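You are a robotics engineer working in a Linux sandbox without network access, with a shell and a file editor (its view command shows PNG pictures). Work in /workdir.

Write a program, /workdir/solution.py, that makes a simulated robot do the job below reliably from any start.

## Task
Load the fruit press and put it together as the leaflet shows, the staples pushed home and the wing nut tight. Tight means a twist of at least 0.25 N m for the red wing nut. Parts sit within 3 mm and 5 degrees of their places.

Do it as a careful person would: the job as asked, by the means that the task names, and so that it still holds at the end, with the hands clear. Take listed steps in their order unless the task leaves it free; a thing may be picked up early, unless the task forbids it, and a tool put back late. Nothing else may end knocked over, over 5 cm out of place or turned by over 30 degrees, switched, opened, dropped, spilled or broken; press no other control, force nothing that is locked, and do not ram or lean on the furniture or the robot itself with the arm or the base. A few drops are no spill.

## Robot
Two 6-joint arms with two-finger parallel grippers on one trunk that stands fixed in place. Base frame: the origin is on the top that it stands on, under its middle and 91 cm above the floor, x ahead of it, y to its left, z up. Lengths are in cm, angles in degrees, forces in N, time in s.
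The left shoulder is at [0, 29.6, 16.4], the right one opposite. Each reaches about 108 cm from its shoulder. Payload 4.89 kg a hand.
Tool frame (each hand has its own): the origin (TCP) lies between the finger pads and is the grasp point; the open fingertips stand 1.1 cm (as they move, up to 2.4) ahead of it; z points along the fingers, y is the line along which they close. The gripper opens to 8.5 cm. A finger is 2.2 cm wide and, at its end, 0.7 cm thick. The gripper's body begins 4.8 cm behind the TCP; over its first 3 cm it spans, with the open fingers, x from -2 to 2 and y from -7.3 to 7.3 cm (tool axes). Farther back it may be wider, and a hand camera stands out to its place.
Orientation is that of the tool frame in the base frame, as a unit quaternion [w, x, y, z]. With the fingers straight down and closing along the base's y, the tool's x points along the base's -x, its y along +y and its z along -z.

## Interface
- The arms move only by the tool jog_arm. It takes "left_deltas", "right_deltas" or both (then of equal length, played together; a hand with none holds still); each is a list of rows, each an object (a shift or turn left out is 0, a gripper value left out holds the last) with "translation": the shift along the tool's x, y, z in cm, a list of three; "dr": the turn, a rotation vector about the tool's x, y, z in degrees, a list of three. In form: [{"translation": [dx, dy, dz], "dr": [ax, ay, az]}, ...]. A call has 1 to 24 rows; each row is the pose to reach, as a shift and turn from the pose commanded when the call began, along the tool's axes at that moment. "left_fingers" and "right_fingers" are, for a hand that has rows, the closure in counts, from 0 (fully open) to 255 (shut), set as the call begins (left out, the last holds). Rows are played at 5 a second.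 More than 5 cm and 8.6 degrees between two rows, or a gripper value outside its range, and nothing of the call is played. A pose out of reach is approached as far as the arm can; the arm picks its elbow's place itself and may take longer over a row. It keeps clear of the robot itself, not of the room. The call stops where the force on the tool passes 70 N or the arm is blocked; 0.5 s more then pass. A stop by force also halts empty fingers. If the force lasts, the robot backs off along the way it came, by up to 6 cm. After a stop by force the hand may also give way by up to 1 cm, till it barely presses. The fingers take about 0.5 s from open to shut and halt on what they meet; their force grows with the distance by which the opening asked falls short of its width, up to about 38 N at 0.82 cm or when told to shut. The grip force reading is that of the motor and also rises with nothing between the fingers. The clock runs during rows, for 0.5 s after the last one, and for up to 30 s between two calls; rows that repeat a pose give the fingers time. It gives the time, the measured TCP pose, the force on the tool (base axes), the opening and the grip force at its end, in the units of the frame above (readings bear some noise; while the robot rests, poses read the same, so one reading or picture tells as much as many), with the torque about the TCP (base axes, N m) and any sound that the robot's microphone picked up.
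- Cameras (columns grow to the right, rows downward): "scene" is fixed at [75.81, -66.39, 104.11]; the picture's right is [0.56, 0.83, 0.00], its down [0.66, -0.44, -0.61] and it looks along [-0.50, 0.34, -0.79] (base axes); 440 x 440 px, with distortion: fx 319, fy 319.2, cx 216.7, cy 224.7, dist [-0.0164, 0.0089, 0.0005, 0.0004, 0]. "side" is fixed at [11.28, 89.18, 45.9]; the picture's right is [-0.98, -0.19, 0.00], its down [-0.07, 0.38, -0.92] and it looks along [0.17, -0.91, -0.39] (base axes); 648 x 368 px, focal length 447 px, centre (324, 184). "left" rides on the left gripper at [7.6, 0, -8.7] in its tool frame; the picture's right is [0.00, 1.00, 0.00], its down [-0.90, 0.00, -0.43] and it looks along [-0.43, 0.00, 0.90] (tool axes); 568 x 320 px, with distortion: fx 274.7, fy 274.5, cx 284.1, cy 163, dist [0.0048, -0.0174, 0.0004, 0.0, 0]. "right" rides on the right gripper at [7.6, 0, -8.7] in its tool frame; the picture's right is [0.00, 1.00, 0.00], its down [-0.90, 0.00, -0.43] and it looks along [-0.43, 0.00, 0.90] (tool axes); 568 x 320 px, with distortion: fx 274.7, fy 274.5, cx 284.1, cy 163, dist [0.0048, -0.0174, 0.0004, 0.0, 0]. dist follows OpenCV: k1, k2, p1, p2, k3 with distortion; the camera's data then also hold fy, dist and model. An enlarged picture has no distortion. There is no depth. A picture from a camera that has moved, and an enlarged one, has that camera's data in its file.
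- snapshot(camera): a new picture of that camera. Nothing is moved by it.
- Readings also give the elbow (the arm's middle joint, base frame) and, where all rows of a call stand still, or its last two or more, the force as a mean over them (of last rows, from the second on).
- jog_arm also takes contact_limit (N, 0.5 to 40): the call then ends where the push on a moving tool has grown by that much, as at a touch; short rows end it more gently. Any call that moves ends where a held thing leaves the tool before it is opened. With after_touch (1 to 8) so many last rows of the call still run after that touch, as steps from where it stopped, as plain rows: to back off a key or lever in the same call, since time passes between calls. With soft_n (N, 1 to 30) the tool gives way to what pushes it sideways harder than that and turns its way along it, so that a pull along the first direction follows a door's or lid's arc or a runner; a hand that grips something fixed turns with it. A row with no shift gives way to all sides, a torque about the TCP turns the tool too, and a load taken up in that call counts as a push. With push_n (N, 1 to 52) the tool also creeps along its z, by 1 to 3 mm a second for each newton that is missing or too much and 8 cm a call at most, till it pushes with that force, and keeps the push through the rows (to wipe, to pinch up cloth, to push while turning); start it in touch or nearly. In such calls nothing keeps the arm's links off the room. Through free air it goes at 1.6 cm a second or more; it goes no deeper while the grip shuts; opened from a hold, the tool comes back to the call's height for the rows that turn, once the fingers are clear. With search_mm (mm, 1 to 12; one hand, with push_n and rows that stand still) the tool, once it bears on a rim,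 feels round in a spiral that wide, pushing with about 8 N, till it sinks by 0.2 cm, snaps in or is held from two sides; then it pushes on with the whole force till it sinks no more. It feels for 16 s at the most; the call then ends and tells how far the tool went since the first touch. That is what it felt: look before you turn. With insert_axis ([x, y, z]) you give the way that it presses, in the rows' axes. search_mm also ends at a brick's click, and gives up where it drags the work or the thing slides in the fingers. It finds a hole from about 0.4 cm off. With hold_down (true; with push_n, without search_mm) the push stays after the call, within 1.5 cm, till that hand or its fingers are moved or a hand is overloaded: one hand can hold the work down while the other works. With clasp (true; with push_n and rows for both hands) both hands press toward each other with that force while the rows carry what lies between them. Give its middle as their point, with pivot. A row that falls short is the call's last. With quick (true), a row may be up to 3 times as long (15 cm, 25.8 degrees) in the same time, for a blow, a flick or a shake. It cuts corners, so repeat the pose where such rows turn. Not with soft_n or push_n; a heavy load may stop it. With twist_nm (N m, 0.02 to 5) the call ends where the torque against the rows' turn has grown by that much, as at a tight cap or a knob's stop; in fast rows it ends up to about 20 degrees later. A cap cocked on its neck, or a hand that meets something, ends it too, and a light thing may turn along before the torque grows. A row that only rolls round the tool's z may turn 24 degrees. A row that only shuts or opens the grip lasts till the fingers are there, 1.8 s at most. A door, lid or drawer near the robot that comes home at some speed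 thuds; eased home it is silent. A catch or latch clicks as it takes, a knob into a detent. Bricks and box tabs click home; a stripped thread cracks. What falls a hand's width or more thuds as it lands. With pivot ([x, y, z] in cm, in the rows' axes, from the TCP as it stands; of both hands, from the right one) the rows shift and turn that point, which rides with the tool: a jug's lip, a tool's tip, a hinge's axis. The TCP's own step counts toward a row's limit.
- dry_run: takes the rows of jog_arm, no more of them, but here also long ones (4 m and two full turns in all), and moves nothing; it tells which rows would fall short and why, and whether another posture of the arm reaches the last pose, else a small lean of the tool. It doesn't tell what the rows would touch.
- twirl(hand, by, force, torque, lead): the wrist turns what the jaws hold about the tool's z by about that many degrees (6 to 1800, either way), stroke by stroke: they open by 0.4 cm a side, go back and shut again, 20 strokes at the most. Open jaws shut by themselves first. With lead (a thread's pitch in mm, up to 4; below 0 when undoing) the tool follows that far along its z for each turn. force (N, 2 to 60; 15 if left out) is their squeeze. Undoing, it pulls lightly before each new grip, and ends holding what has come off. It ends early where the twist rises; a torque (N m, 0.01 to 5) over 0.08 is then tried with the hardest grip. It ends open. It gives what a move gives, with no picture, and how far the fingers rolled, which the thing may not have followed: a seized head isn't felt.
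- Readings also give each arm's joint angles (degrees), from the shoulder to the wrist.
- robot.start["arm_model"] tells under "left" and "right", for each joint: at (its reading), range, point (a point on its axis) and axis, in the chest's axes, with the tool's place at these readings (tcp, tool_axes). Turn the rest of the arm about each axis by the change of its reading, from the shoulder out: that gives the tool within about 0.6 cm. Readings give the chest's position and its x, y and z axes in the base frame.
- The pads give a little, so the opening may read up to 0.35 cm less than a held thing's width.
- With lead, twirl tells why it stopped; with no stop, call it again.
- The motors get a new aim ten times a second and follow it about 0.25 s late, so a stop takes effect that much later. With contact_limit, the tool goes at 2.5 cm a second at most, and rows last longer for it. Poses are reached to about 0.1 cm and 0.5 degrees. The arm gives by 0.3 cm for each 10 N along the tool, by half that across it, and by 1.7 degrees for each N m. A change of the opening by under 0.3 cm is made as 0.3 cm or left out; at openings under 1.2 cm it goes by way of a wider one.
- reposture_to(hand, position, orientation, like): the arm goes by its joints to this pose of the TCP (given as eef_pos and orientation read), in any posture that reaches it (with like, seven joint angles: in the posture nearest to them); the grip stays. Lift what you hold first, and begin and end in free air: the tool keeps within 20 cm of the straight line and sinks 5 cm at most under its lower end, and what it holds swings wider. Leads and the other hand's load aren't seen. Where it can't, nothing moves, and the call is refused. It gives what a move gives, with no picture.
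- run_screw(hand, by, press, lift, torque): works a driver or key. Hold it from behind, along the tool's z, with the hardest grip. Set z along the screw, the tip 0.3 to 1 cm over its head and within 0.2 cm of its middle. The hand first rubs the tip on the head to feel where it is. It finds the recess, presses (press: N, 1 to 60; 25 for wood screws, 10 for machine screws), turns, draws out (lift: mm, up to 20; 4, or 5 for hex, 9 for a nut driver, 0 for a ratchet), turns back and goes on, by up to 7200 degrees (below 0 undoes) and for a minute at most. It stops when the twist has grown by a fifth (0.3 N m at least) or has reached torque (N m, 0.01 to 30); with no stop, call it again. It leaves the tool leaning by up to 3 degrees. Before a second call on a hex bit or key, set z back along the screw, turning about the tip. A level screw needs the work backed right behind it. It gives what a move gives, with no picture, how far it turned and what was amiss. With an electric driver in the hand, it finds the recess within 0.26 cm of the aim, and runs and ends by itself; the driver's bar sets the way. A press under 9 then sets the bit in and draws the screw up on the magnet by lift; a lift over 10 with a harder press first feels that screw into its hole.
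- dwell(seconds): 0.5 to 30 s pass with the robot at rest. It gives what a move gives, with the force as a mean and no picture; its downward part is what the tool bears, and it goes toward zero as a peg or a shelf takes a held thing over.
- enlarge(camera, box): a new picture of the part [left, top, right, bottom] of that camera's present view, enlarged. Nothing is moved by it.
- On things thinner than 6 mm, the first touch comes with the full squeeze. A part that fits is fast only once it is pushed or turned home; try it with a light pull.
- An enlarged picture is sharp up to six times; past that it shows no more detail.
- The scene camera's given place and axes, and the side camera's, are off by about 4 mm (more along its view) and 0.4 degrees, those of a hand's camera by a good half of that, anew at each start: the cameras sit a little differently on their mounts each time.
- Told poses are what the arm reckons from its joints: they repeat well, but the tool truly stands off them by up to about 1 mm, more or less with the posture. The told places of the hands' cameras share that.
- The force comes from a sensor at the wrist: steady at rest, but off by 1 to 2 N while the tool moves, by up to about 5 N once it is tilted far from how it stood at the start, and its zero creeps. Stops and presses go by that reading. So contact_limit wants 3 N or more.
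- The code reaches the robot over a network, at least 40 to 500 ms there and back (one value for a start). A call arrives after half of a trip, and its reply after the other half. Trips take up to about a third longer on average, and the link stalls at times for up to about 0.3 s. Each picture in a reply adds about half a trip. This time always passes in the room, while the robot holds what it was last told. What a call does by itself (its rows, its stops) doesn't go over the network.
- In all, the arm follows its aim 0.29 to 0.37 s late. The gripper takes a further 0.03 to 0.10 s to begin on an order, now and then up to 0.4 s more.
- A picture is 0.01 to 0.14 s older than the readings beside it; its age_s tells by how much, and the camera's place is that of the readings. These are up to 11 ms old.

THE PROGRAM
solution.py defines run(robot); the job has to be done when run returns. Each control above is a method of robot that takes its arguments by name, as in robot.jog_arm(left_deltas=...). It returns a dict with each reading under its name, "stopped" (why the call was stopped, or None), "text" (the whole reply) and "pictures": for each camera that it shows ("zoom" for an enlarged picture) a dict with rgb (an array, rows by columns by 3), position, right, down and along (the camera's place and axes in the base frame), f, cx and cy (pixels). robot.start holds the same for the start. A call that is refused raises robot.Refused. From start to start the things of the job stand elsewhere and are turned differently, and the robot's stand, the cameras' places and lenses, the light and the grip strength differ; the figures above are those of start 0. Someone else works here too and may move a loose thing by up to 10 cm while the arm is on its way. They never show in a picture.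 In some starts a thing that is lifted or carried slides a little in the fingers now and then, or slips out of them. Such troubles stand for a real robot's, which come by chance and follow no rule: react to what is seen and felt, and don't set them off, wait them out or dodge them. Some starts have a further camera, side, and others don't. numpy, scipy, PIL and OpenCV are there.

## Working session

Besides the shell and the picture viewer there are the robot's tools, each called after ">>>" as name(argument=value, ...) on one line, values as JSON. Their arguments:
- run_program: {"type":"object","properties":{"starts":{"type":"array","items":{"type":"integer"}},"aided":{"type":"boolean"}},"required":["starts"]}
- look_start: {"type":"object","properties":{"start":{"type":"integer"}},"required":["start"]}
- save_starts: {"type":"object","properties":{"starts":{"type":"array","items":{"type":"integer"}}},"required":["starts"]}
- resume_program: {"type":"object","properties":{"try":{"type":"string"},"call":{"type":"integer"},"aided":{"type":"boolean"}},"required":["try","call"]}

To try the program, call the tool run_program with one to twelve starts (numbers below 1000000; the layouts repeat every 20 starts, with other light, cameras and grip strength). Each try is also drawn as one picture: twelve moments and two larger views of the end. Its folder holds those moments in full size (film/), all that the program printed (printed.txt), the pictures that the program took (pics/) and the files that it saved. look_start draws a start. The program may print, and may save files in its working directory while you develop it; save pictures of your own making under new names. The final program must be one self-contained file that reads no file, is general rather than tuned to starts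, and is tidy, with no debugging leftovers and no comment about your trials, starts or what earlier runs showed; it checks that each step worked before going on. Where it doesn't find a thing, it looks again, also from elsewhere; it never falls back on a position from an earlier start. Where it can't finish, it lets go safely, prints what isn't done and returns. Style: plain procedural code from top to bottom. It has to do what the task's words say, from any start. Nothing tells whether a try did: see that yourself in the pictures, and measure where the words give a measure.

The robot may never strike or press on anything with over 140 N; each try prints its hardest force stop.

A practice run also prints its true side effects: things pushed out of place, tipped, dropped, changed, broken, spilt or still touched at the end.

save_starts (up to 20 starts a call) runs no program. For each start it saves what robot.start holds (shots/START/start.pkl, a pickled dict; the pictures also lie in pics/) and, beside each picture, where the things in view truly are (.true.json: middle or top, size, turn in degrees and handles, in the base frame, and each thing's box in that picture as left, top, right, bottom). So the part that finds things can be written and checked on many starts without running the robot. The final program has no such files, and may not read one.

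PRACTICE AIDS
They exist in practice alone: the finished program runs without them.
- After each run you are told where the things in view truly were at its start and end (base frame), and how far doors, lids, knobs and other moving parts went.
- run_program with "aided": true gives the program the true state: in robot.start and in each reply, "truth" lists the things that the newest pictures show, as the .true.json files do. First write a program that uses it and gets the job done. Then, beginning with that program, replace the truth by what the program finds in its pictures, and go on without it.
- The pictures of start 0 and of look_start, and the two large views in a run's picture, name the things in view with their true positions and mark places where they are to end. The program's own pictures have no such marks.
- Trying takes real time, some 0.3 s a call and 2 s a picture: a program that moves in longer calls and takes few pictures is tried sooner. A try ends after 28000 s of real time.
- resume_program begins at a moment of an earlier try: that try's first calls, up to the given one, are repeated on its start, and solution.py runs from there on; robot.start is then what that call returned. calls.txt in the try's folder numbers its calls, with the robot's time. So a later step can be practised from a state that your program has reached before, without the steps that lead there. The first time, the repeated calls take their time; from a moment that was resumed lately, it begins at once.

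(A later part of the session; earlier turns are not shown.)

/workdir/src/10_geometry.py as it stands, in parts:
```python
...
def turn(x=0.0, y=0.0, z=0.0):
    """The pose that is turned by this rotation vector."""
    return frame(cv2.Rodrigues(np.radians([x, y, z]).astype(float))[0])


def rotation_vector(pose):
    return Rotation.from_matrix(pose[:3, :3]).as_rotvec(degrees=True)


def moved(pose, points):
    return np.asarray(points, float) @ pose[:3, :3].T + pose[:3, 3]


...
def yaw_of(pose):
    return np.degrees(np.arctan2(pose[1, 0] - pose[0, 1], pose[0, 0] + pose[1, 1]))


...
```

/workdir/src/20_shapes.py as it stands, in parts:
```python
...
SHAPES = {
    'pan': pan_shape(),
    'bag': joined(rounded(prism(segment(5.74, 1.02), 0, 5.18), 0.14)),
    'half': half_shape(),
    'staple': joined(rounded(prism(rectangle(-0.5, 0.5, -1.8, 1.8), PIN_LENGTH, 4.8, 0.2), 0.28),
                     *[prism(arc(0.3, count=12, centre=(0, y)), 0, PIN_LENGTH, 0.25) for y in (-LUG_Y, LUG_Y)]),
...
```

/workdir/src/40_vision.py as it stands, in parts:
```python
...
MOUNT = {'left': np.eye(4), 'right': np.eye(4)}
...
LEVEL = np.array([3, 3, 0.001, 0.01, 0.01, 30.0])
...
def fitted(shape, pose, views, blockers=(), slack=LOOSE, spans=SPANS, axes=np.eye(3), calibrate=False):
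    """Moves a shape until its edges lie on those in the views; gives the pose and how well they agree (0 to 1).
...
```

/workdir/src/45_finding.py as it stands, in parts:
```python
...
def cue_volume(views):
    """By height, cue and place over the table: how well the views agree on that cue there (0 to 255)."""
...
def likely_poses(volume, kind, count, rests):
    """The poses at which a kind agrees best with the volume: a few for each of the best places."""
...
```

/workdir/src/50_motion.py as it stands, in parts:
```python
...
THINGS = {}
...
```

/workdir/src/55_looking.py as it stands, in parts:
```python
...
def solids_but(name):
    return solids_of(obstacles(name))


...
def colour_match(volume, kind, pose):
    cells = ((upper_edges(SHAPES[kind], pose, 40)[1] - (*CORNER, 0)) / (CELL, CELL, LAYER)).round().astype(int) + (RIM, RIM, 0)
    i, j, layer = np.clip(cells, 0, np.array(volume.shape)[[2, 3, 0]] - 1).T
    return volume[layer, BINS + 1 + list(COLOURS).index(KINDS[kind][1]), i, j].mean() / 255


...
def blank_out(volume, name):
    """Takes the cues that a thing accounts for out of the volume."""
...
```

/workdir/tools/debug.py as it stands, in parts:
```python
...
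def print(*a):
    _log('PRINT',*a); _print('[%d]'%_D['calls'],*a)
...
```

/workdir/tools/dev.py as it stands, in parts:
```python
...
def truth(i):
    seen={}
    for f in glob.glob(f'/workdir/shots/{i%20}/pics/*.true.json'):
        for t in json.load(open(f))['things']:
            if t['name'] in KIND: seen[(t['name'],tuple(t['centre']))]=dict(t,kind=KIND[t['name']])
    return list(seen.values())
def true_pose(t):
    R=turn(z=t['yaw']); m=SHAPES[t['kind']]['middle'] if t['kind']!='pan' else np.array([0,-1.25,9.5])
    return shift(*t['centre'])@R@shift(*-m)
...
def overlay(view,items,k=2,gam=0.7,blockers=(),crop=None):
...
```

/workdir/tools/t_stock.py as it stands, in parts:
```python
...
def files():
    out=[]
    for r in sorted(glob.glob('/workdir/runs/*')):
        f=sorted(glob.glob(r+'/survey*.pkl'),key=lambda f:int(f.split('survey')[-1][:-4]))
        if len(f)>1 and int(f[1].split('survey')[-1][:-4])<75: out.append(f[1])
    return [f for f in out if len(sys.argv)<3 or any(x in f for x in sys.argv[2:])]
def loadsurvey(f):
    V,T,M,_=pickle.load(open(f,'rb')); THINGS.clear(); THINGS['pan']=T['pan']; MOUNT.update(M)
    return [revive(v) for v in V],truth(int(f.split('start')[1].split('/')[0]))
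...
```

```bash
cd /workdir; cat src/80_job.py; cat tools/debug.py tools/dev.py tools/t_stock.py tools/mk.sh tools/lg.sh tools/j.py tools/sub.py
```

```text
# ---------------------------------------------------------------- the wing nut

TIGHT = 0.25


def turning_room(hand, tool):
    """How far the wrist can turn clockwise from this pose."""
    joints = joints_for(hand, tool)
    return -1.0 if joints is None or abs(joints[5]) > 168 else 168 - SIDE[hand] * joints[5]


def roll(robot, hand, angle, step, **options):
    """Turns the tool about its own axis; clockwise, seen from above, for an angle over 0."""
    count = int(np.ceil(abs(angle) / step))
    return play(robot, hand, [tool_pose(hand) @ turn(z=angle * (i + 1) / count) for i in range(count)], **options)


def twist_now(robot, hand):
    return noted(robot.dwell(seconds=0.5))[hand + '_torque'][2]


def on_spindle(name):
    return norm(on_press(name)[:2, 3]) < 0.3 and tilt_of(on_press(name)) < 6 and on_press(name)[2, 3] < SPINDLE_TOP - 0.2


def regrip_nut(robot, hand):
    """Lets go of the nut, turns the wrist back above its wings and takes it again; gives the twist that the free hand reads."""
    name, held = held_name(hand), HELD.pop(hand)
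    set_fingers(robot, hand, held['grasp']['width'] + 0.7)
    glide(robot, hand, shift(z=3.2) @ tool_pose(hand), 1.6)
    pose, score = best_fit(name, [picture(robot, hand, points_of(name))], [THINGS[name]['pose'] @ turn(z=yaw) for yaw in (0, 12, -12)],
                           np.array([0.02, 0.02, 0.05, 0.01, 0.01, 20]))
    if score < 0.8 * FAIR:
        raise Trouble('the nut does not stand on the spindle as it was left')
    THINGS[name]['pose'] = shift(*THINGS['pan']['pose'][:2, 3], pose[2, 3]) @ turn(z=yaw_of(pose))
    upright = [grasp for grasp in GRASPS['nut'] if grasp['pose'][2, 2] < -0.99]
    grasp = max(upright, key=lambda grasp: turning_room(hand, THINGS[name]['pose'] @ grasp['pose']))
    tool = THINGS[name]['pose'] @ grasp['pose']
    roll(robot, hand, turning_room(hand, tool_pose(hand)) - turning_room(hand, tool), 22)
    glide(robot, hand, shift(z=2.8) @ tool)
    ease(robot, hand, tool, 'on its way to the nut')
    free_twist = twist_now(robot, hand)
    set_fingers(robot, hand, 0)
    HELD[hand] = {**held, 'grasp': grasp, 'pose': inv(tool_pose(hand)) @ THINGS[name]['pose']}
    return free_twist


def screw_down(robot, hand):
    """Runs the nut down the spindle stroke by stroke, and tightens it in small steps."""
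    name, free_twist, twists = held_name(hand), twist_now(robot, hand), []
    THINGS[name]['seat'] = None
    for _ in range(18):
        stopped = roll(robot, hand, turning_room(hand, tool_pose(hand)), 8, push_n=5, twist_nm=0.15)
        while stopped and turning_room(hand, tool_pose(hand)) > 4 and on_press(held_name(hand))[2, 3] < 17.6:
            twists.append(twist_now(robot, hand) - free_twist)
            if twists[-1] > 1.6 * TIGHT or (np.array(twists) > 1.1 * TIGHT).sum() > 16:
                return
            roll(robot, hand, 2, 0.7)
        free_twist = regrip_nut(robot, hand)
    raise Trouble('the nut does not come tight')


# ---------------------------------------------------------------- the job

def install(robot, name):
    """Brings one part to a free seat of its kind."""
    kind = THINGS[name]['kind']
    taken = [THINGS[other]['seat'] for other in seated(kind)]
    places = [seat @ like for number, seat in enumerate(TASK[kind][0]) if number not in taken for like in likes_of(kind)]
    for last_chance in (False, False, True):
        views = examine(robot, name)
        goals, grasps = [THINGS['pan']['pose'] @ place for place in places], takeable(name, THINGS[name]['pose'])
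        move = plan_move(name, THINGS[name]['pose'], grasps, goals)
        detour = not move and not last_chance and plan_detour(name, grasps, goals)
        if not detour:
            break
        grip(robot, name, detour, views)
        raise_held(robot, detour['hand'])
        set_down(robot, detour['hand'], detour['goal'])
    move = move or plan_handover(name, grasps, goals)
    if not move:
        raise Trouble('there is no way to take the %s' % name)
    grip(robot, name, move, views)
    hands = [move['hand']]
    if kind != 'nut' or not on_spindle(name):
        raise_held(robot, move['hand'])
        if move['goal'] is None:
            move = hand_over(robot, move['hand'], goals, move['parking'])
        hands = bring_to_seat(robot, move['hand'], next(place for place, goal in zip(places, goals) if goal is move['goal']))
    if kind == 'nut':
        screw_down(robot, move['hand'])
    let_go(robot, move['hand'])
    THINGS[name]['seat'] = None
    check_seat(robot, sight_pan(robot, hands), name)


def put_aside(robot, hand):
    """Leaves the held thing where it was taken or at a free spot; the nut stays on the spindle."""
    name = held_name(hand)
    if THINGS[name]['kind'] == 'nut' and on_spindle(name):
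        THINGS[name]['seat'] = None
        return let_go(robot, hand)
    raise_held(robot, hand)
    origin, holding = HELD[hand]['origin'], {**HELD[hand]['grasp'], 'pose': inv(HELD[hand]['pose']), 'merit': 0}
    choices = [[origin]] if norm(origin[:2, 3] - THINGS['pan']['pose'][:2, 3]) > PAN_RADIUS else []
    for goals in choices + list(standing(name)) + list(standing(name, [frame(THINGS[name]['pose'][:3, :3])])):
        for _, grasp, goal in placings(name, [holding], goals):
            parking, room = room_to_place(name, goal, hand, grasp)
            if room > 0.2:
                park(robot, OTHER[hand], parking)
                return set_down(robot, hand, goal)
    raise Trouble('there is no place to put the %s down' % name)


def note_fall(name):
    """Expects a thing that has slipped out to lie below where it was."""
    thing, others = THINGS[name], obstacles(name)
    while points_of(name)[:, 2].min() > 0.2 and distance_between(shape_of(name), thing['pose'], others) > -0.1:
        thing['pose'] = shift(z=-0.2) @ thing['pose']
    thing.pop('felt', None)
    if over_press(name):
        thing['seat'] = None


def free_hands(robot):
    """Puts aside what is still held and takes both hands up and out."""
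    for hand in list(HELD):
        if holds(hand):
            put_aside(robot, hand)
        else:
            note_fall(HELD.pop(hand)['name'])
    for hand in SIDE:
        if hand_room(tool_pose(hand), gap_now(hand), obstacles() + [(LOW_AIR, np.eye(4))]) < 1.5:
            set_fingers(robot, hand, min(gap_now(hand) + 0.6, OPEN))
            withdraw(robot, hand)


def next_kind():
    return next((kind for kind, (seats, _) in TASK.items() if len(seated(kind)) < len(seats)), None)


def check_top(robot):
    """Measures again the parts that were seated last."""
    for name in next((seated(kind) for kind in list(TASK)[-2::-1] if seated(kind)), []):
        hands = []
        for hand in SIDE:
            eyes = [(tool_pose(other) @ CAMERA)[:3, 3] for other in hands]
            hands += [hand] * take_viewpoint(robot, hand, points_of(name), 32, eyes, 45, solids_but(name))
        check_seat(robot, sight_pan(robot, hands), name)


def build(robot):
    """Works through the leaflet, until all is seated or one kind of part has given too much trouble."""
    troubles, stale = [], True
    while next_kind() and troubles.count(next_kind()) < 7:
        kind = next_kind()
        try:
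            free_hands(robot)
            if stale:
                survey(robot, len(troubles))
                stale = False
                check_top(robot)
            loose = [name for name, thing in THINGS.items() if thing['kind'] == kind and name not in seated(kind)]
            loose = [name for name in loose if 'seat' in THINGS[name]] or sorted(loose, key=lambda name: -THINGS[name]['score'])
            if not loose:
                raise Trouble('a %s is not to be seen' % kind)
            install(robot, loose[troubles.count(kind) // 2 % len(loose)])
        except (Trouble, robot.Refused) as trouble:
            print(trouble)
            troubles.append(kind)
            stale = stale or not isinstance(trouble, Setback)


def stand_back(robot):
    """Lets go of what is still held and takes both arms away from the work."""
    for _ in range(3):
        try:
            free_hands(robot)
            for hand in sorted(SIDE, key=lambda hand: -tool_pose(hand)[2, 3]):
                park(robot, hand)
            return
        except (Trouble, robot.Refused) as trouble:
            print(trouble)


def run(robot):
    begin(robot)
    build(robot)
    stand_back(robot)
    undone = [kind for kind, (seats, _) in TASK.items() if len(seated(kind)) < len(seats)]
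    print('not done: ' + ', '.join(undone) if undone else 'the press is put together')


# ================================================================ DEBUG (never in the final program)
import pickle as _pk, time as _tm, os as _os, traceback as _tb
np.set_printoptions(precision=2, suppress=True, linewidth=200)
_KIND={'fruit press pan':'pan','press basket half':'half','basket staple':'staple','apple pulp bag':'bag','half moon board':'moon','pressing block':'block','pressure plate':'plate','brass thrust washer':'washer','red wing nut':'nut'}
_D={'calls':0,'n':0,'truth':[],'log':open('log.txt','w')}
_print=print
def _log(*a):
    _print('[%d %.0fs]'%(_D['calls'],READING.get('time',0)),*a,file=_D['log'],flush=True)
def print(*a):
    _log('PRINT',*a); _print('[%d]'%_D['calls'],*a)
class _Proxy:
    def __init__(s,r): s.r=r; s.start=r.start; s.Refused=r.Refused
    def __getattr__(s,k):
        def f(**kw):
            _D['calls']+=1
            out=getattr(s.r,k)(**kw)
            if out.get('truth'): _D['truth']=out['truth']
            if out.get('stopped'):
                h='left' if 'left_deltas' in kw else 'right'
                _log('STOP',h,out['stopped'].split(':',1)[-1][:45],'F',out[h+'_contact_force'],'T',out[h+'_torque'],'gap',out[h+'_finger_gap'])
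            return out
        return f
def _vs(name,pose=None):
    t=THINGS[name]; pose=t['pose'] if pose is None else pose; k=t['kind']
    c=moved(pose,SHAPES[k]['middle'] if k!='pan' else (0,-1.25,9.5))
    s='%s yaw %.1f tilt %.1f'%(c,yaw_of(pose),tilt_of(pose))
    T=[x for x in _D['truth'] if _KIND.get(x['name'])==k]
    if T:
        x=min(T,key=lambda x:norm(c-x['centre'])); s+=' | err %s true yaw %.0f tilt %.0f'%(c-x['centre'],x['yaw'],x['tilt'])
    return s
def _shot(tag,name,views):
    ims=[]
    for v in views:
        im=(255*(v['rgb']/255.)**0.75).astype(np.uint8).copy()
        e=visible_edges(shape_of(name),THINGS[name]['pose'],v,solids_but(name))
        for p in projected(v,moved(THINGS[name]['pose'],e[:,:3]))[0]: cv2.circle(im,(int(p[0]*16),int(p[1]*16)),14,(0,255,255),-1,cv2.LINE_AA,4)
        ims.append(cv2.resize(im[::-1,::-1],(568,320)))
    if ims: cv2.imwrite('d%03d_%s_%s.jpg'%(_D['calls'],tag,name.replace(' ','')),np.hstack(ims)[...,::-1],[1,88])
def _strip(views): return [{k:x for k,x in v.items() if k not in('tones','slopes')} for v in views]
def _wrap(fname,before=None,after=None):
    f=globals()[fname]
    def g(*a,**k):
        if before: before(*a,**k)
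        try: r=f(*a,**k)
        except Trouble:
            if after and fname in('measure_held',): _shot('FAIL',HELD[a[0]]['name'],a[1])
            raise
        if after: after(r,*a,**k)
        return r
    globals()[fname]=g
def _state(*a):
    _pk.dump((THINGS,HELD,MOUNT,{k:READING[k] for k in READING if k in('calibrated','tried','surveys')},_D['calls']),open('state%d.pkl'%_D['calls'],'wb'))
    _log('=== state',*a[1:])
def _bf(r,name,views,*a,**k):
    _D['last']=(name,views,r[1])
    import sys
    c=sys._getframe(2).f_code.co_name
    if c in('grip','regrip_nut') and len(views)==1: _log(c,'view %.2f'%r[1],_vs(name,r[0]))
_wrap('best_fit',after=_bf)
_wrap('install',before=_state)
_wrap('take_stock',before=lambda views,*a:_pk.dump((_strip(views),THINGS,MOUNT,_D['truth']),open('survey%d.pkl'%_D['calls'],'wb')),
      after=lambda r,*a:[_log('stock',n,'%.2f'%t.get('score',0),_vs(n)) for n,t in THINGS.items() if t['kind']!='holder'])
_wrap('calibrate',after=lambda r,*a:_log('mount',*['%s %s %s'%(h,M[:3,3],rotation_vector(M)) for h,M in MOUNT.items()]))
def _ex(r,robot,name): _log('examine',name,len(r),'%.2f'%THINGS[name]['score'],_vs(name)); _shot('ex',name,r)
_wrap('examine',after=_ex)
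def _tk(robot,name,m,views):
    g=m['grasp']; _log('take',name,m['hand'],m['parking'],'tip',moved(g['pose'],(0,0,fingertip(g['width']))),'no %d tilt %.0f'%(g['number'],180-tilt_of(THINGS[name]['pose']@g['pose'])),'open %.1f'%g['opening'])
_wrap('grip',before=_tk)
def _mh(r,hand,views):
    n=HELD[hand]['name']; d=HELD[hand]['pose']@HELD[hand]['grasp']['pose']
    _log('held',n,len(views),'%.2f'%_D['last'][2],'gap %.2f'%gap_now(hand),'slip',d[:3,3],rotation_vector(d),_vs(n)); _shot('held',n,views)
_wrap('measure_held',after=_mh)
_wrap('sight_pan',after=lambda r,*a:_log('pan',_vs('pan'),*['%s %s'%(h,(M@THINGS['pan']['pose']-THINGS['pan']['pose'])[:3,3]) for h,M in r.items()]))
_wrap('touch_down',after=lambda r,robot,hand,*a:_log('touch %.2f'%r,force_now(hand)))
def _mf(r,name,seat,*a): _log('seat',name,'%.2f'%_D['last'][2],'ok' if r else 'BAD','off',misfit(name,seat),on_press(name)[:3,3],_vs(name)); _shot('seat',name,_D['last'][1])
_wrap('sits_well',after=_mf)
_wrap('plan_detour',after=lambda r,name,*a:_log('detour',name,r and (r['hand'],r['goal'][:3,3])))
_survey,_check_top=survey,check_top
def survey(robot,n):
    if not(RESUME and n==0): _survey(robot,n)
def check_top(robot):
    if not(RESUME and _D.setdefault('tops',0)==0): _check_top(robot)
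    _D['tops']=1
_wrap('twist_now',after=lambda r,robot,hand:_log('twist %.2f z %.2f yaw %.0f'%(r,on_press('nut')[2,3],yaw_of(tool_pose(hand)@DOWN)),force_now(hand),READING.get('sound') or ''))
_wrap('plan_passing',after=lambda r,name,hand,g,*a:_log('passing',name,hand,g['number'],r and (r['grasp']['number'],moved(r['meeting'],shape_of(name)['middle']),(r['meeting']@g['pose'])[:3,2],(r['meeting']@r['grasp']['pose'])[:3,2])))
_wrap('note_fall',after=lambda r,name:_log('fall',name,_vs(name)))
_travel=travel
def travel(robot,hand,goal,gap=None):
    try: _travel(robot,hand,goal,gap)
    except Trouble:
        _log('travel failed',joints_now(hand),joints_for(hand,goal),(goal-tool_pose(hand))[:3,3],READING['text'][:300].replace('\n',' ')); raise
_run,_begin=run,begin
def begin(robot):
    _begin(robot)
    if RESUME:
        T,H,M,R,c=_pk.load(open(RESUME,'rb')); THINGS.update(T); HELD.update(H); MOUNT.update(M); READING.update(R); _D['calls']=c
def run(robot):
    try: _run(_Proxy(robot))
    except Exception: _log(_tb.format_exc()); _print(_tb.format_exc()[-700:])
    _log('cpu %.0f'%_tm.process_time())
def _dump(tag,name,views,**k):
    vs=[{**v,'rgb':cv2.imencode('.png',v['rgb'])[1]} for v in _strip(views)]
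    _pk.dump(dict(name=name,views=vs,things=THINGS,held=HELD,mount=MOUNT,truth=_D['truth'],reading={a:b for a,b in READING.items() if a not in('text','truth')},**k),open('f%03d_%s.pkl'%(_D['calls'],tag),'wb'))
_wrap('measure_held',before=lambda hand,views:hand in HELD and _dump('held',HELD[hand]['name'],views,hand=hand))
def _bf0(name,views,starts,*a,**k):
    import sys
    c=sys._getframe(2).f_code.co_name
    if c in('examine','check_seat','regrip_nut','grip'): _dump(c,name,views,starts=starts if isinstance(starts,list) else [starts])
_wrap('anchors_in',before=lambda views:_dump('sight_pan','pan',views))
_wrap('best_fit',before=_bf0)
_wrap('searched_fit',before=_bf0,after=lambda r,name,views,*a:r[1]<GOOD and _log('poor fit',name,'%.2f'%r[1],_vs(name,r[0])))
_wrap('push_staple',after=lambda r,robot,hand,goal:_log('pushed',r,'%.2f'%(tool_pose(hand)-goal)[2,3],force_now(hand)))
import glob, json, pickle, sys, time, os
sys.path.insert(0,'/workdir/tools')
from mont import montage
for _f in sorted(glob.glob('/workdir/src/[0-9]*.py')):
    exec(compile(open(_f).read(), _f, 'exec'))
np.set_printoptions(precision=2, suppress=True, linewidth=170)
KIND={'fruit press pan':'pan','press basket half':'half','basket staple':'staple','apple pulp bag':'bag','half moon board':'moon','pressing block':'block','pressure plate':'plate','brass thrust washer':'washer','red wing nut':'nut','fruit press leaflet':'leaflet'}
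def truth(i):
    seen={}
    for f in glob.glob(f'/workdir/shots/{i%20}/pics/*.true.json'):
        for t in json.load(open(f))['things']:
            if t['name'] in KIND: seen[(t['name'],tuple(t['centre']))]=dict(t,kind=KIND[t['name']])
    return list(seen.values())
def true_pose(t):
    R=turn(z=t['yaw']); m=SHAPES[t['kind']]['middle'] if t['kind']!='pan' else np.array([0,-1.25,9.5])
    return shift(*t['centre'])@R@shift(*-m)
def load(path,hand=None):
    z=pickle.load(open(path,'rb'))
    return view_of(z,hand or ('left' if 'left' in os.path.basename(path) else 'right'))
def overlay(view,items,k=2,gam=0.7,blockers=(),crop=None):
    im=cv2.resize((255*(view['rgb']/255.)**gam).astype(np.uint8),None,fx=k,fy=k,interpolation=cv2.INTER_CUBIC)
    allp=[]
    for shape,pose in items:
        e=visible_edges(shape,pose,view,blockers)
        px=(projected(view,moved(pose,e[:,:3]))[0]+0.5)*k-0.5; allp.append(px)
        for p in px: cv2.circle(im,(int(p[0]*16),int(p[1]*16)),14,(0,255,255),-1,cv2.LINE_AA,4)
    if crop and len(np.vstack(allp)):
        p=np.vstack(allp); lo=np.maximum(p.min(0)-crop,0).astype(int); hi=(p.max(0)+crop).astype(int); im=im[lo[1]:hi[1],lo[0]:hi[0]]
    return im[::-1,::-1].copy()
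SHOULDER.update(left=np.array([6,42,16.4]),right=np.array([6,-42,16.4]))
def free_mask(view):
    free=np.ones(view['rgb'].shape[:2],np.float32)
    tool=view['told']@inv(CAMERA)
    g=gripper_shape(OPEN); pts=g['edges'][:,:3]
    for planes in g['solids'][3:-1]:
        p=pts[np.abs(depth_outside(planes,pts))<0.02]
        if len(p): cv2.fillConvexPoly(free,cv2.convexHull(projected(view,moved(tool,p))[0].astype(np.int32)),0)
    return cv2.erode(free,np.ones((9,9)))
def survey_views(s):
    V=[load(f'runs/006_start{s}/{h}{j}.pkl') for h in ('left','right') for j in range(5)]
    for v in V: v['free']=free_mask(v)
    return V,[load(f'runs/006_start{s}/{h}{j}_pan.pkl') for h in ('left','right') for j in (1,2,4)]
STARTS=[0,1,3,4,5,6,8,9,10,12,13,14]
def revive(v):
    rgb=v['rgb'] if v['rgb'].ndim==3 else cv2.imdecode(v['rgb'],1)
    red,green,blue=np.moveaxis(np.log(rgb.astype(np.float32)+20),2,0)
    return {**v,'rgb':rgb,'tones':np.dstack([(red+green+blue)/3,1.5*(red-green),1.2*(green-blue)]),'slopes':{}}
def undump(f):
    d=pickle.load(open(f,'rb')); d['views']=[revive(v) for v in d['views']]
    for G,k in ((THINGS,'things'),(HELD,'held'),(MOUNT,'mount'),(READING,'reading')): G.clear(); G.update(d[k])
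    return d
def err(T,kind,pose):
    c=moved(pose,SHAPES[kind]['middle'] if kind!='pan' else (0,-1.25,9.5))
    L=[x for x in T if KIND.get(x['name'])==kind]
    if not L: return np.full(3,np.nan),None
    x=min(L,key=lambda x:norm(c-x['centre'])); return c-x['centre'],x
"""t_stock.py [all] [filter]: take_stock on the saved first surveys"""
exec(open('/workdir/tools/dev.py').read())
from multiprocessing import Pool
cv2.setNumThreads(1)
if os.path.exists('/tmp/variant2.py'): exec(open('/tmp/variant2.py').read())
def files():
    out=[]
    for r in sorted(glob.glob('/workdir/runs/*')):
        f=sorted(glob.glob(r+'/survey*.pkl'),key=lambda f:int(f.split('survey')[-1][:-4]))
        if len(f)>1 and int(f[1].split('survey')[-1][:-4])<75: out.append(f[1])
    return [f for f in out if len(sys.argv)<3 or any(x in f for x in sys.argv[2:])]
def loadsurvey(f):
    V,T,M,_=pickle.load(open(f,'rb')); THINGS.clear(); THINGS['pan']=T['pan']; MOUNT.update(M)
    return [revive(v) for v in V],truth(int(f.split('start')[1].split('/')[0]))
def one(f):
    V,T=loadsurvey(f); t0=time.time()
    take_stock(V,sys.argv[1]=='all'); out=[]; sc={}
    for t in T:
        k=t['kind']
        if k=='pan': continue
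        c=[(norm(middle_of(n)-t['centre']),n) for n in THINGS if THINGS[n]['kind']==k]
        d,n=min(c) if c else (99,None)
        s=THINGS[n]['score'] if n else 0
        dt=abs(tilt_of(THINGS[n]['pose'])-t['tilt']) if n else 0
        if d>0.5 or dt>12 and k!='block': out.append('%s %.1f/%d(%.2f)'%(k,d,dt,s))
        else: sc[k]=min(sc.get(k,1),s)
    return '%s %2.0fs '%(f.split('/')[-2].replace('start',''),time.time()-t0)+' '.join('%s%02d'%(k[:2],100*sc.get(k,0)) for k in list(TASK)+['leaflet'])+' B%s '%[int(100*t['score']) for t in THINGS.values() if t['kind']=='board']+' | '.join(out)
if __name__=='__main__':
    with Pool(2) as p: print('\n'.join(p.map(one,files(),1)))
#!/bin/bash
# mk.sh [state.pkl] [extra.py]: debug build
cd /workdir
if [ -n "$1" ] && [ "$1" != "-" ]; then echo "RESUME='/workdir/$1'" > /tmp/res.py; else echo "RESUME=None" > /tmp/res.py; fi
python3 tools/build.py tools/debug.py /tmp/res.py $2 && python3 tools/names.py
#!/bin/bash
# lg.sh RUN from to [grep -v pattern]: log lines between two call numbers, shortened
awk -v a=$2 -v b=$3 '{n=substr($1,2)+0; if (substr($1,1,1)=="[" && n>=a && n<=b) print}' /workdir/runs/$1/log.txt | grep -vE "${4:-stock| pan |agreement}" | sed -E 's/ +/ /g; s/\[ /[/g; s/ \]/]/g; s/true yaw/ty/; s/; the commanded.*//; s/stopped in row//' | cut -c1-${5:-200}
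"""j.py RUN scale n1 n2...: stacks debug overlays into v/a.png"""
import sys,glob,cv2,numpy as np
ims=[cv2.imread(f) for n in sys.argv[3:] for f in sorted(glob.glob('/workdir/runs/%s/d%03d_*.jpg'%(sys.argv[1],int(n))))]
w=max(i.shape[1] for i in ims)
im=np.vstack([np.pad(i,((0,2),(0,w-i.shape[1]),(0,0))) for i in ims]); k=float(sys.argv[2])
cv2.imwrite('/workdir/v/a.png',cv2.resize(im,None,fx=k,fy=k,interpolation=cv2.INTER_AREA))
"""sub(file, old, new): exact single replacement in a source file"""
def sub(f,old,new,n=1):
    p='/workdir/'+f if '/' in f else '/workdir/src/'+f
    s=open(p).read()
    assert s.count(old)>=1 and (n==0 or s.count(old)==n), (f,old[:60],s.count(old))
    open(p,'w').write(s.replace(old,new))
def between(f,a,b,new):
    p='/workdir/'+f if '/' in f else '/workdir/src/'+f
    s=open(p).read(); i=s.index(a); j=s.index(b,i+1) if b else len(s)
    open(p,'w').write(s[:i]+new+s[j:])
```

```bash
cd /workdir; cat > /tmp/a.py <<'E'
exec(open('/workdir/tools/t_stock.py').read().split("if __name__")[0])
print(files())
f=[x for x in files() if '010_start23' in x][0]
V,T=loadsurvey(f)
print(len(V), THINGS['pan']['pose'][:3,3], yaw_of(THINGS['pan']['pose']))
for h in MOUNT: print(h,MOUNT[h][:3,3],rotation_vector(MOUNT[h]))
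for t in T: print(t['kind'],t['centre'],t['yaw'],t['tilt'])
ims=[overlay(v,[(SHAPES[t['kind']],true_pose(t)) for t in T if t['kind'] in('half','pan','staple')],1) for v in V]
while len(ims)%3: ims.append(ims[0]*0)
im=np.vstack([np.hstack(ims[i:i+3]) for i in range(0,len(ims),3)])
cv2.imwrite('v/a.png',im[...,::-1])
E
python3 /tmp/a.py
```

```text
['/workdir/runs/008_start0/survey66.pkl', '/workdir/runs/009_start21/survey59.pkl', '/workdir/runs/009_start22/survey59.pkl', '/workdir/runs/009_start32/survey61.pkl', '/workdir/runs/010_start20/survey58.pkl', '/workdir/runs/010_start23/survey57.pkl', '/workdir/runs/010_start26/survey59.pkl', '/workdir/runs/010_start31/survey59.pkl', '/workdir/runs/011_start20/survey59.pkl', '/workdir/runs/011_start24/survey56.pkl', '/workdir/runs/011_start26/survey59.pkl', '/workdir/runs/011_start31/survey59.pkl', '/workdir/runs/011_start37/survey58.pkl', '/workdir/runs/011_start39/survey59.pkl']
16 [38.37 -0.94 -0.  ] -91.14551110280327
left [ 0.   -0.22 -0.37] [ 0.16 -0.14 -0.13]
right [ 0.31  0.03 -0.11] [-0.08 -0.19 -0.08]
pan [37.2, -0.9, 9.5] -91.0 0
half [47.8, 29.2, 5.1] -32.0 7
staple [24.0, 32.1, 4.0] -90.0 0
bag [35.0, -16.0, 3.5] -173.0 31
moon [42.1, -49.7, 1.4] -171.0 0
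block [26.7, 45.6, 1.2] -57.0 0
half [33.0, 27.6, 5.5] -90.0 0
staple [24.0, 37.1, 4.0] -90.0 0
bag [13.8, -2.4, 2.6] 7.0 0
moon [12.4, -25.9, 1.4] 48.0 0
block [12.8, 24.0, 1.2] -5.0 0
plate [50.7, -38.7, 2.4] 159.0 17
washer [34.3, -41.8, 2.2] -90.0 0
nut [34.3, -35.0, 2.7] 0.0 0
leaflet [65.9, -1.1, 13.3] -90.0 0
```

View /workdir/v/a.png

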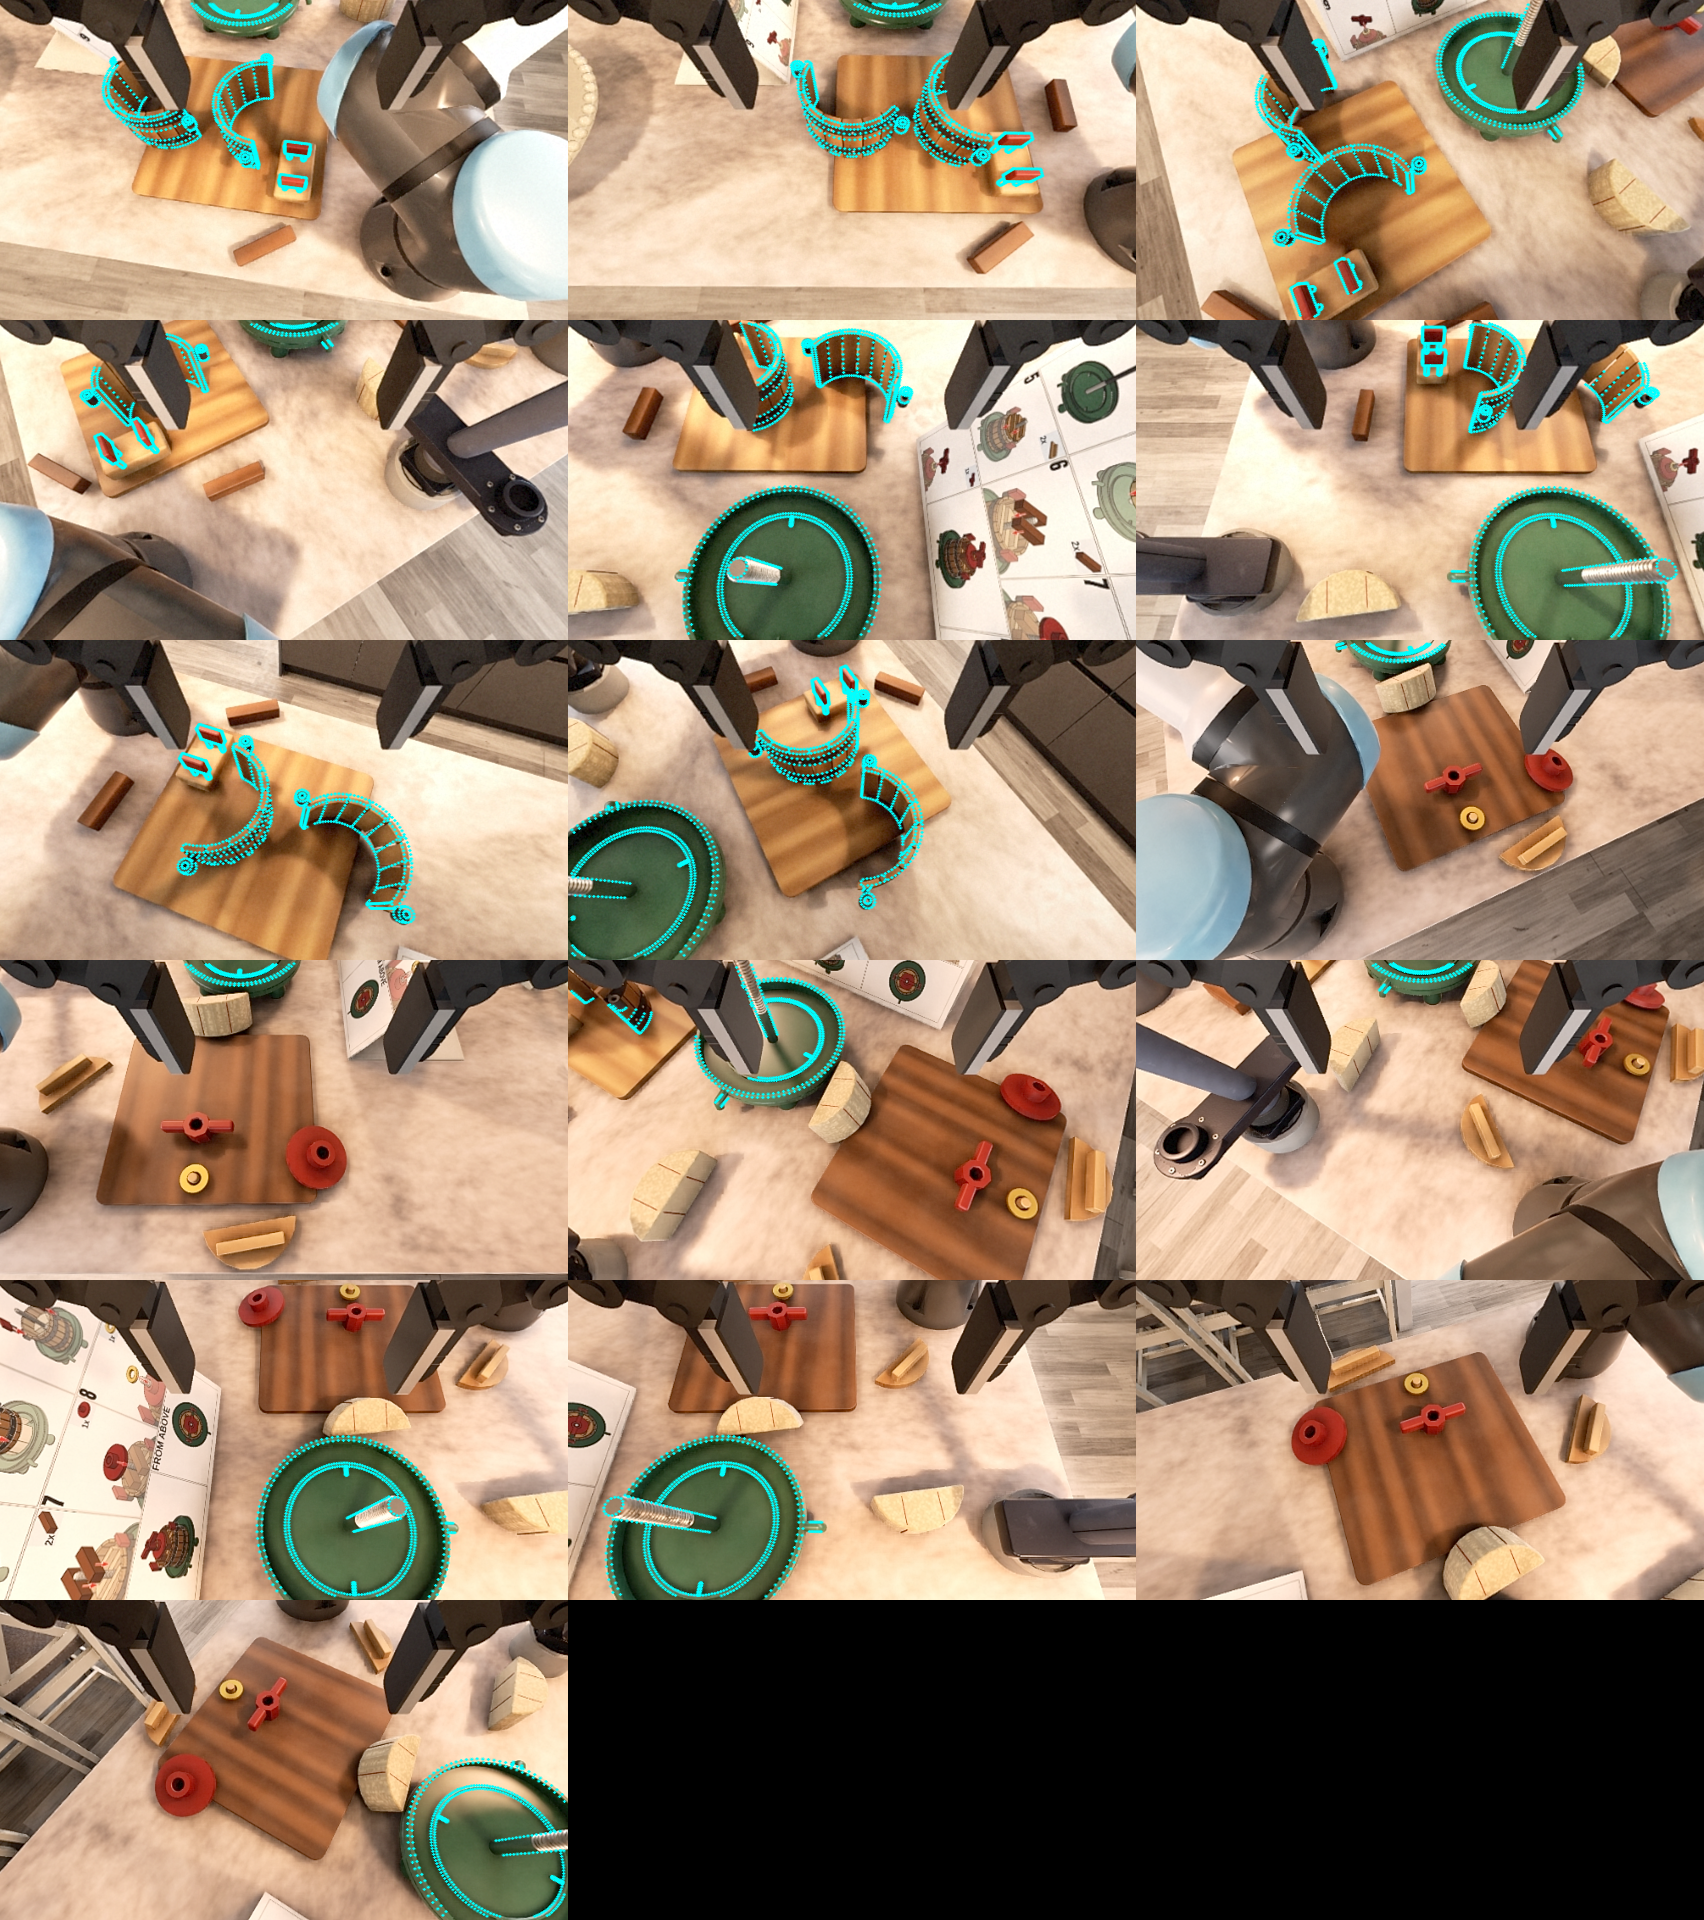

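```bash
cd /workdir; cat > /tmp/a.py <<'E'
exec(open('/workdir/tools/t_stock.py').read().split("if __name__")[0])
for i in range(20):
    T=truth(i)
    print(i,[(t['kind'],t['centre'],t['yaw']) for t in T if t['kind'] in('leaflet','pan')])
for key in ('010_start23','011_start20','011_start24'):
    f=[x for x in files() if key in x][0]
    V,T=loadsurvey(f)
    vol=cue_volume(V); blank_out(vol,'pan')
    t=[t for t in T if t['kind']=='leaflet'][0]
    for yaw in (0,90,180,270):
        p=true_pose({**t,'yaw':t['yaw']+yaw}); q,s=fitted(SHAPES['leaflet'],p,V,solids_but(None),LEVEL,(0.8,0.5,0.35,0.5,0.35,0.3)); print('true',yaw,round(s,2),moved(q,SHAPES['leaflet']['middle']),yaw_of(q))
    for s0,g in likely_poses(vol,'leaflet',12,[turn()]):
        q,s=fitted(SHAPES['leaflet'],g[0],V,solids_but(None),LEVEL,(0.8,0.5,0.35,0.5,0.35,0.3))
        print('%.2f %.2f'%(s0,s),moved(q,SHAPES['leaflet']['middle']),round(yaw_of(q)), '%.2f'%colour_match(vol,'leaflet',q))
E
python3 /tmp/a.py
```

```text
0 [('pan', [37.4, -0.8, 9.5], -88.0), ('leaflet', [62.2, -1.5, 13.3], -92.0)]
1 [('pan', [37.7, 0.3, 9.5], -89.0), ('leaflet', [62.7, -0.1, 13.3], -93.0)]
2 [('pan', [37.7, 2.1, 9.5], -92.0), ('leaflet', [62.0, 3.9, 13.3], -90.0)]
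3 [('pan', [37.2, -0.9, 9.5], -91.0), ('leaflet', [65.9, -1.1, 13.3], -90.0)]
4 [('pan', [36.5, -2.3, 9.5], -85.0), ('leaflet', [64.3, 2.3, 13.3], -90.0)]
5 [('pan', [36.3, 3.9, 9.5], -82.0), ('leaflet', [63.2, 3.5, 13.3], -88.0)]
6 [('pan', [30.0, 3.5, 9.5], -90.0), ('leaflet', [59.2, 4.9, 13.3], -89.0)]
7 [('pan', [32.3, -3.6, 9.5], -95.0), ('leaflet', [64.0, -3.3, 13.3], -91.0)]
8 [('pan', [37.0, -0.5, 9.5], -89.0), ('leaflet', [62.0, -0.1, 13.3], -88.0)]
9 [('pan', [37.6, 6.7, 9.5], -91.0), ('leaflet', [62.7, 4.6, 13.3], -91.0)]
10 [('pan', [32.5, -1.7, 9.5], -92.0), ('leaflet', [63.0, -1.5, 13.3], -90.0)]
11 [('pan', [32.9, 0.7, 9.5], -94.0), ('leaflet', [62.7, -0.1, 13.3], -88.0)]
12 [('pan', [35.0, -1.5, 9.5], -90.0), ('leaflet', [63.1, 0.7, 13.3], -89.0)]
13 [('pan', [37.8, -1.5, 9.5], -84.0), ('leaflet', [63.0, -1.5, 13.3], -90.0)]
14 [('pan', [34.5, -0.4, 9.5], -92.0), ('leaflet', [63.1, -2.2, 13.3], -91.0)]
15 [('pan', [35.0, -1.5, 9.5], -90.0), ('leaflet', [64.0, -5.2, 13.3], -92.0)]
16 [('pan', [37.5, -1.6, 9.5], -88.0), ('leaflet', [63.0, -1.5, 13.3], -90.0)]
17 [('pan', [31.7, -3.4, 9.5], -89.0), ('leaflet', [64.0, -2.1, 13.3], -87.0)]
18 [('pan', [35.3, 2.1, 9.5], -90.0), ('leaflet', [61.8, -3.5, 13.3], -90.0)]
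19 [('pan', [34.5, 4.7, 9.5], -87.0), ('leaflet', [63.5, 3.6, 13.3], -89.0)]
true 0 0.45 [66.1  -1.16 13.3 ] -89.94784163325093
true 90 0.1 [66.41 -0.94 13.3 ] 0.6963765965459712
true 180 0.41 [66.08 -1.18 13.3 ] 90.15625196025088
true 270 0.08 [66.28 -1.18 13.3 ] 179.60254228105612
0.60 0.21 [44.77 40.78 13.25] -180 0.90
0.58 0.21 [47.5  40.77 13.25] -180 0.89
0.57 0.22 [43.24 40.76 13.25] -180 0.90
0.56 0.20 [50.   40.78 13.25] -180 0.88
0.55 0.22 [40.52 40.76 13.25] -180 0.90
0.55 0.17 [46.74  1.75 13.25] 90 0.92
0.54 0.16 [46.75 -2.64 13.25] 90 0.92
0.53 0.16 [46.73  5.37 13.25] 90 0.91
0.52 0.15 [46.76 -3.64 13.25] 90 0.92
0.50 0.16 [ 43.91 -43.3   13.25] 0 0.89
0.49 0.19 [36.6  40.75 13.25] -180 0.88
0.49 0.16 [46.74  6.96 13.25] 90 0.91
true 0 0.33 [62.33 -1.6  13.3 ] -91.39281784306364
true 90 0.08 [62.61 -1.45 13.3 ] -2.3386072761225405
true 180 0.26 [62.38 -1.56 13.3 ] 88.66611471009527
true 270 0.07 [62.45 -1.41 13.3 ] 177.99345944752278
0.57 0.18 [44.43 40.8  13.25] -180 0.90
0.55 0.20 [45.27 40.8  13.25] -180 0.90
0.55 0.18 [53.08 40.8  13.25] -180 0.88
0.54 0.20 [42.6  40.79 13.25] -180 0.90
0.52 0.18 [38.87 40.79 13.25] -180 0.89
0.47 0.11 [43.09 -1.27 13.25] 87 0.93
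0.45 0.17 [36.51 40.79 13.25] -180 0.86
0.44 0.33 [ 60.39 -32.74  13.25] -89 0.86
0.43 0.30 [62.53 -1.7  13.25] -92 0.82
0.43 0.13 [43.11  0.89 13.25] 88 0.93
0.43 0.11 [43.09 -1.55 13.25] 87 0.93
0.43 0.54 [46.34 60.08 13.25] 0 0.74
true 0 0.3 [64.49  2.39 13.3 ] -90.09828323234925
true 90 0.05 [64.68  2.41 13.3 ] 1.3235809929170015
true 180 0.27 [64.53  2.29 13.3 ] 90.01969731722602
true 270 0.05 [63.85  2.75 13.3 ] -179.70791213643523
0.51 0.16 [45.14  2.91 13.25] 90 0.92
0.50 0.14 [45.12  0.38 13.25] 90 0.92
0.50 0.16 [ 44.61 -43.23  13.25] 0 0.90
0.49 0.20 [43.73 40.7  13.25] 180 0.90
0.49 0.14 [45.17  9.31 13.25] 90 0.92
0.48 0.17 [45.12  4.17 13.25] 90 0.92
0.48 0.18 [45.77 40.69 13.25] 180 0.90
0.48 0.17 [ 42.69 -43.23  13.25] 0 0.90
0.48 0.28 [64.5   2.41 13.25] -90 0.81
0.48 0.20 [42.36 40.69 13.25] 180 0.90
0.47 0.16 [ 45.59 -43.23  13.25] 0 0.89
0.47 0.19 [ 51.95 -43.23  13.25] 0 0.85
```

```bash
cd /workdir; cat > /tmp/a.py <<'E'
exec(open('/workdir/tools/t_stock.py').read().split("if __name__")[0])
ims=[]
for key in ('010_start23','011_start20'):
    f=[x for x in files() if key in x][0]
    V,T=loadsurvey(f)
    t=[t for t in T if t['kind']=='leaflet'][0]
    q,s=fitted(SHAPES['leaflet'],true_pose(t),V,solids_but(None),LEVEL,(0.8,0.5,0.35,0.5,0.35,0.3))
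    ims+=[overlay(V[i],[(SHAPES['leaflet'],q)],1) for i in (1,2,4,9,12,14)]
im=np.vstack([np.hstack(ims[i:i+3]) for i in range(0,len(ims),3)])
cv2.imwrite('v/a.png',im[...,::-1])
E
python3 /tmp/a.py
```

```text
(no output)
```

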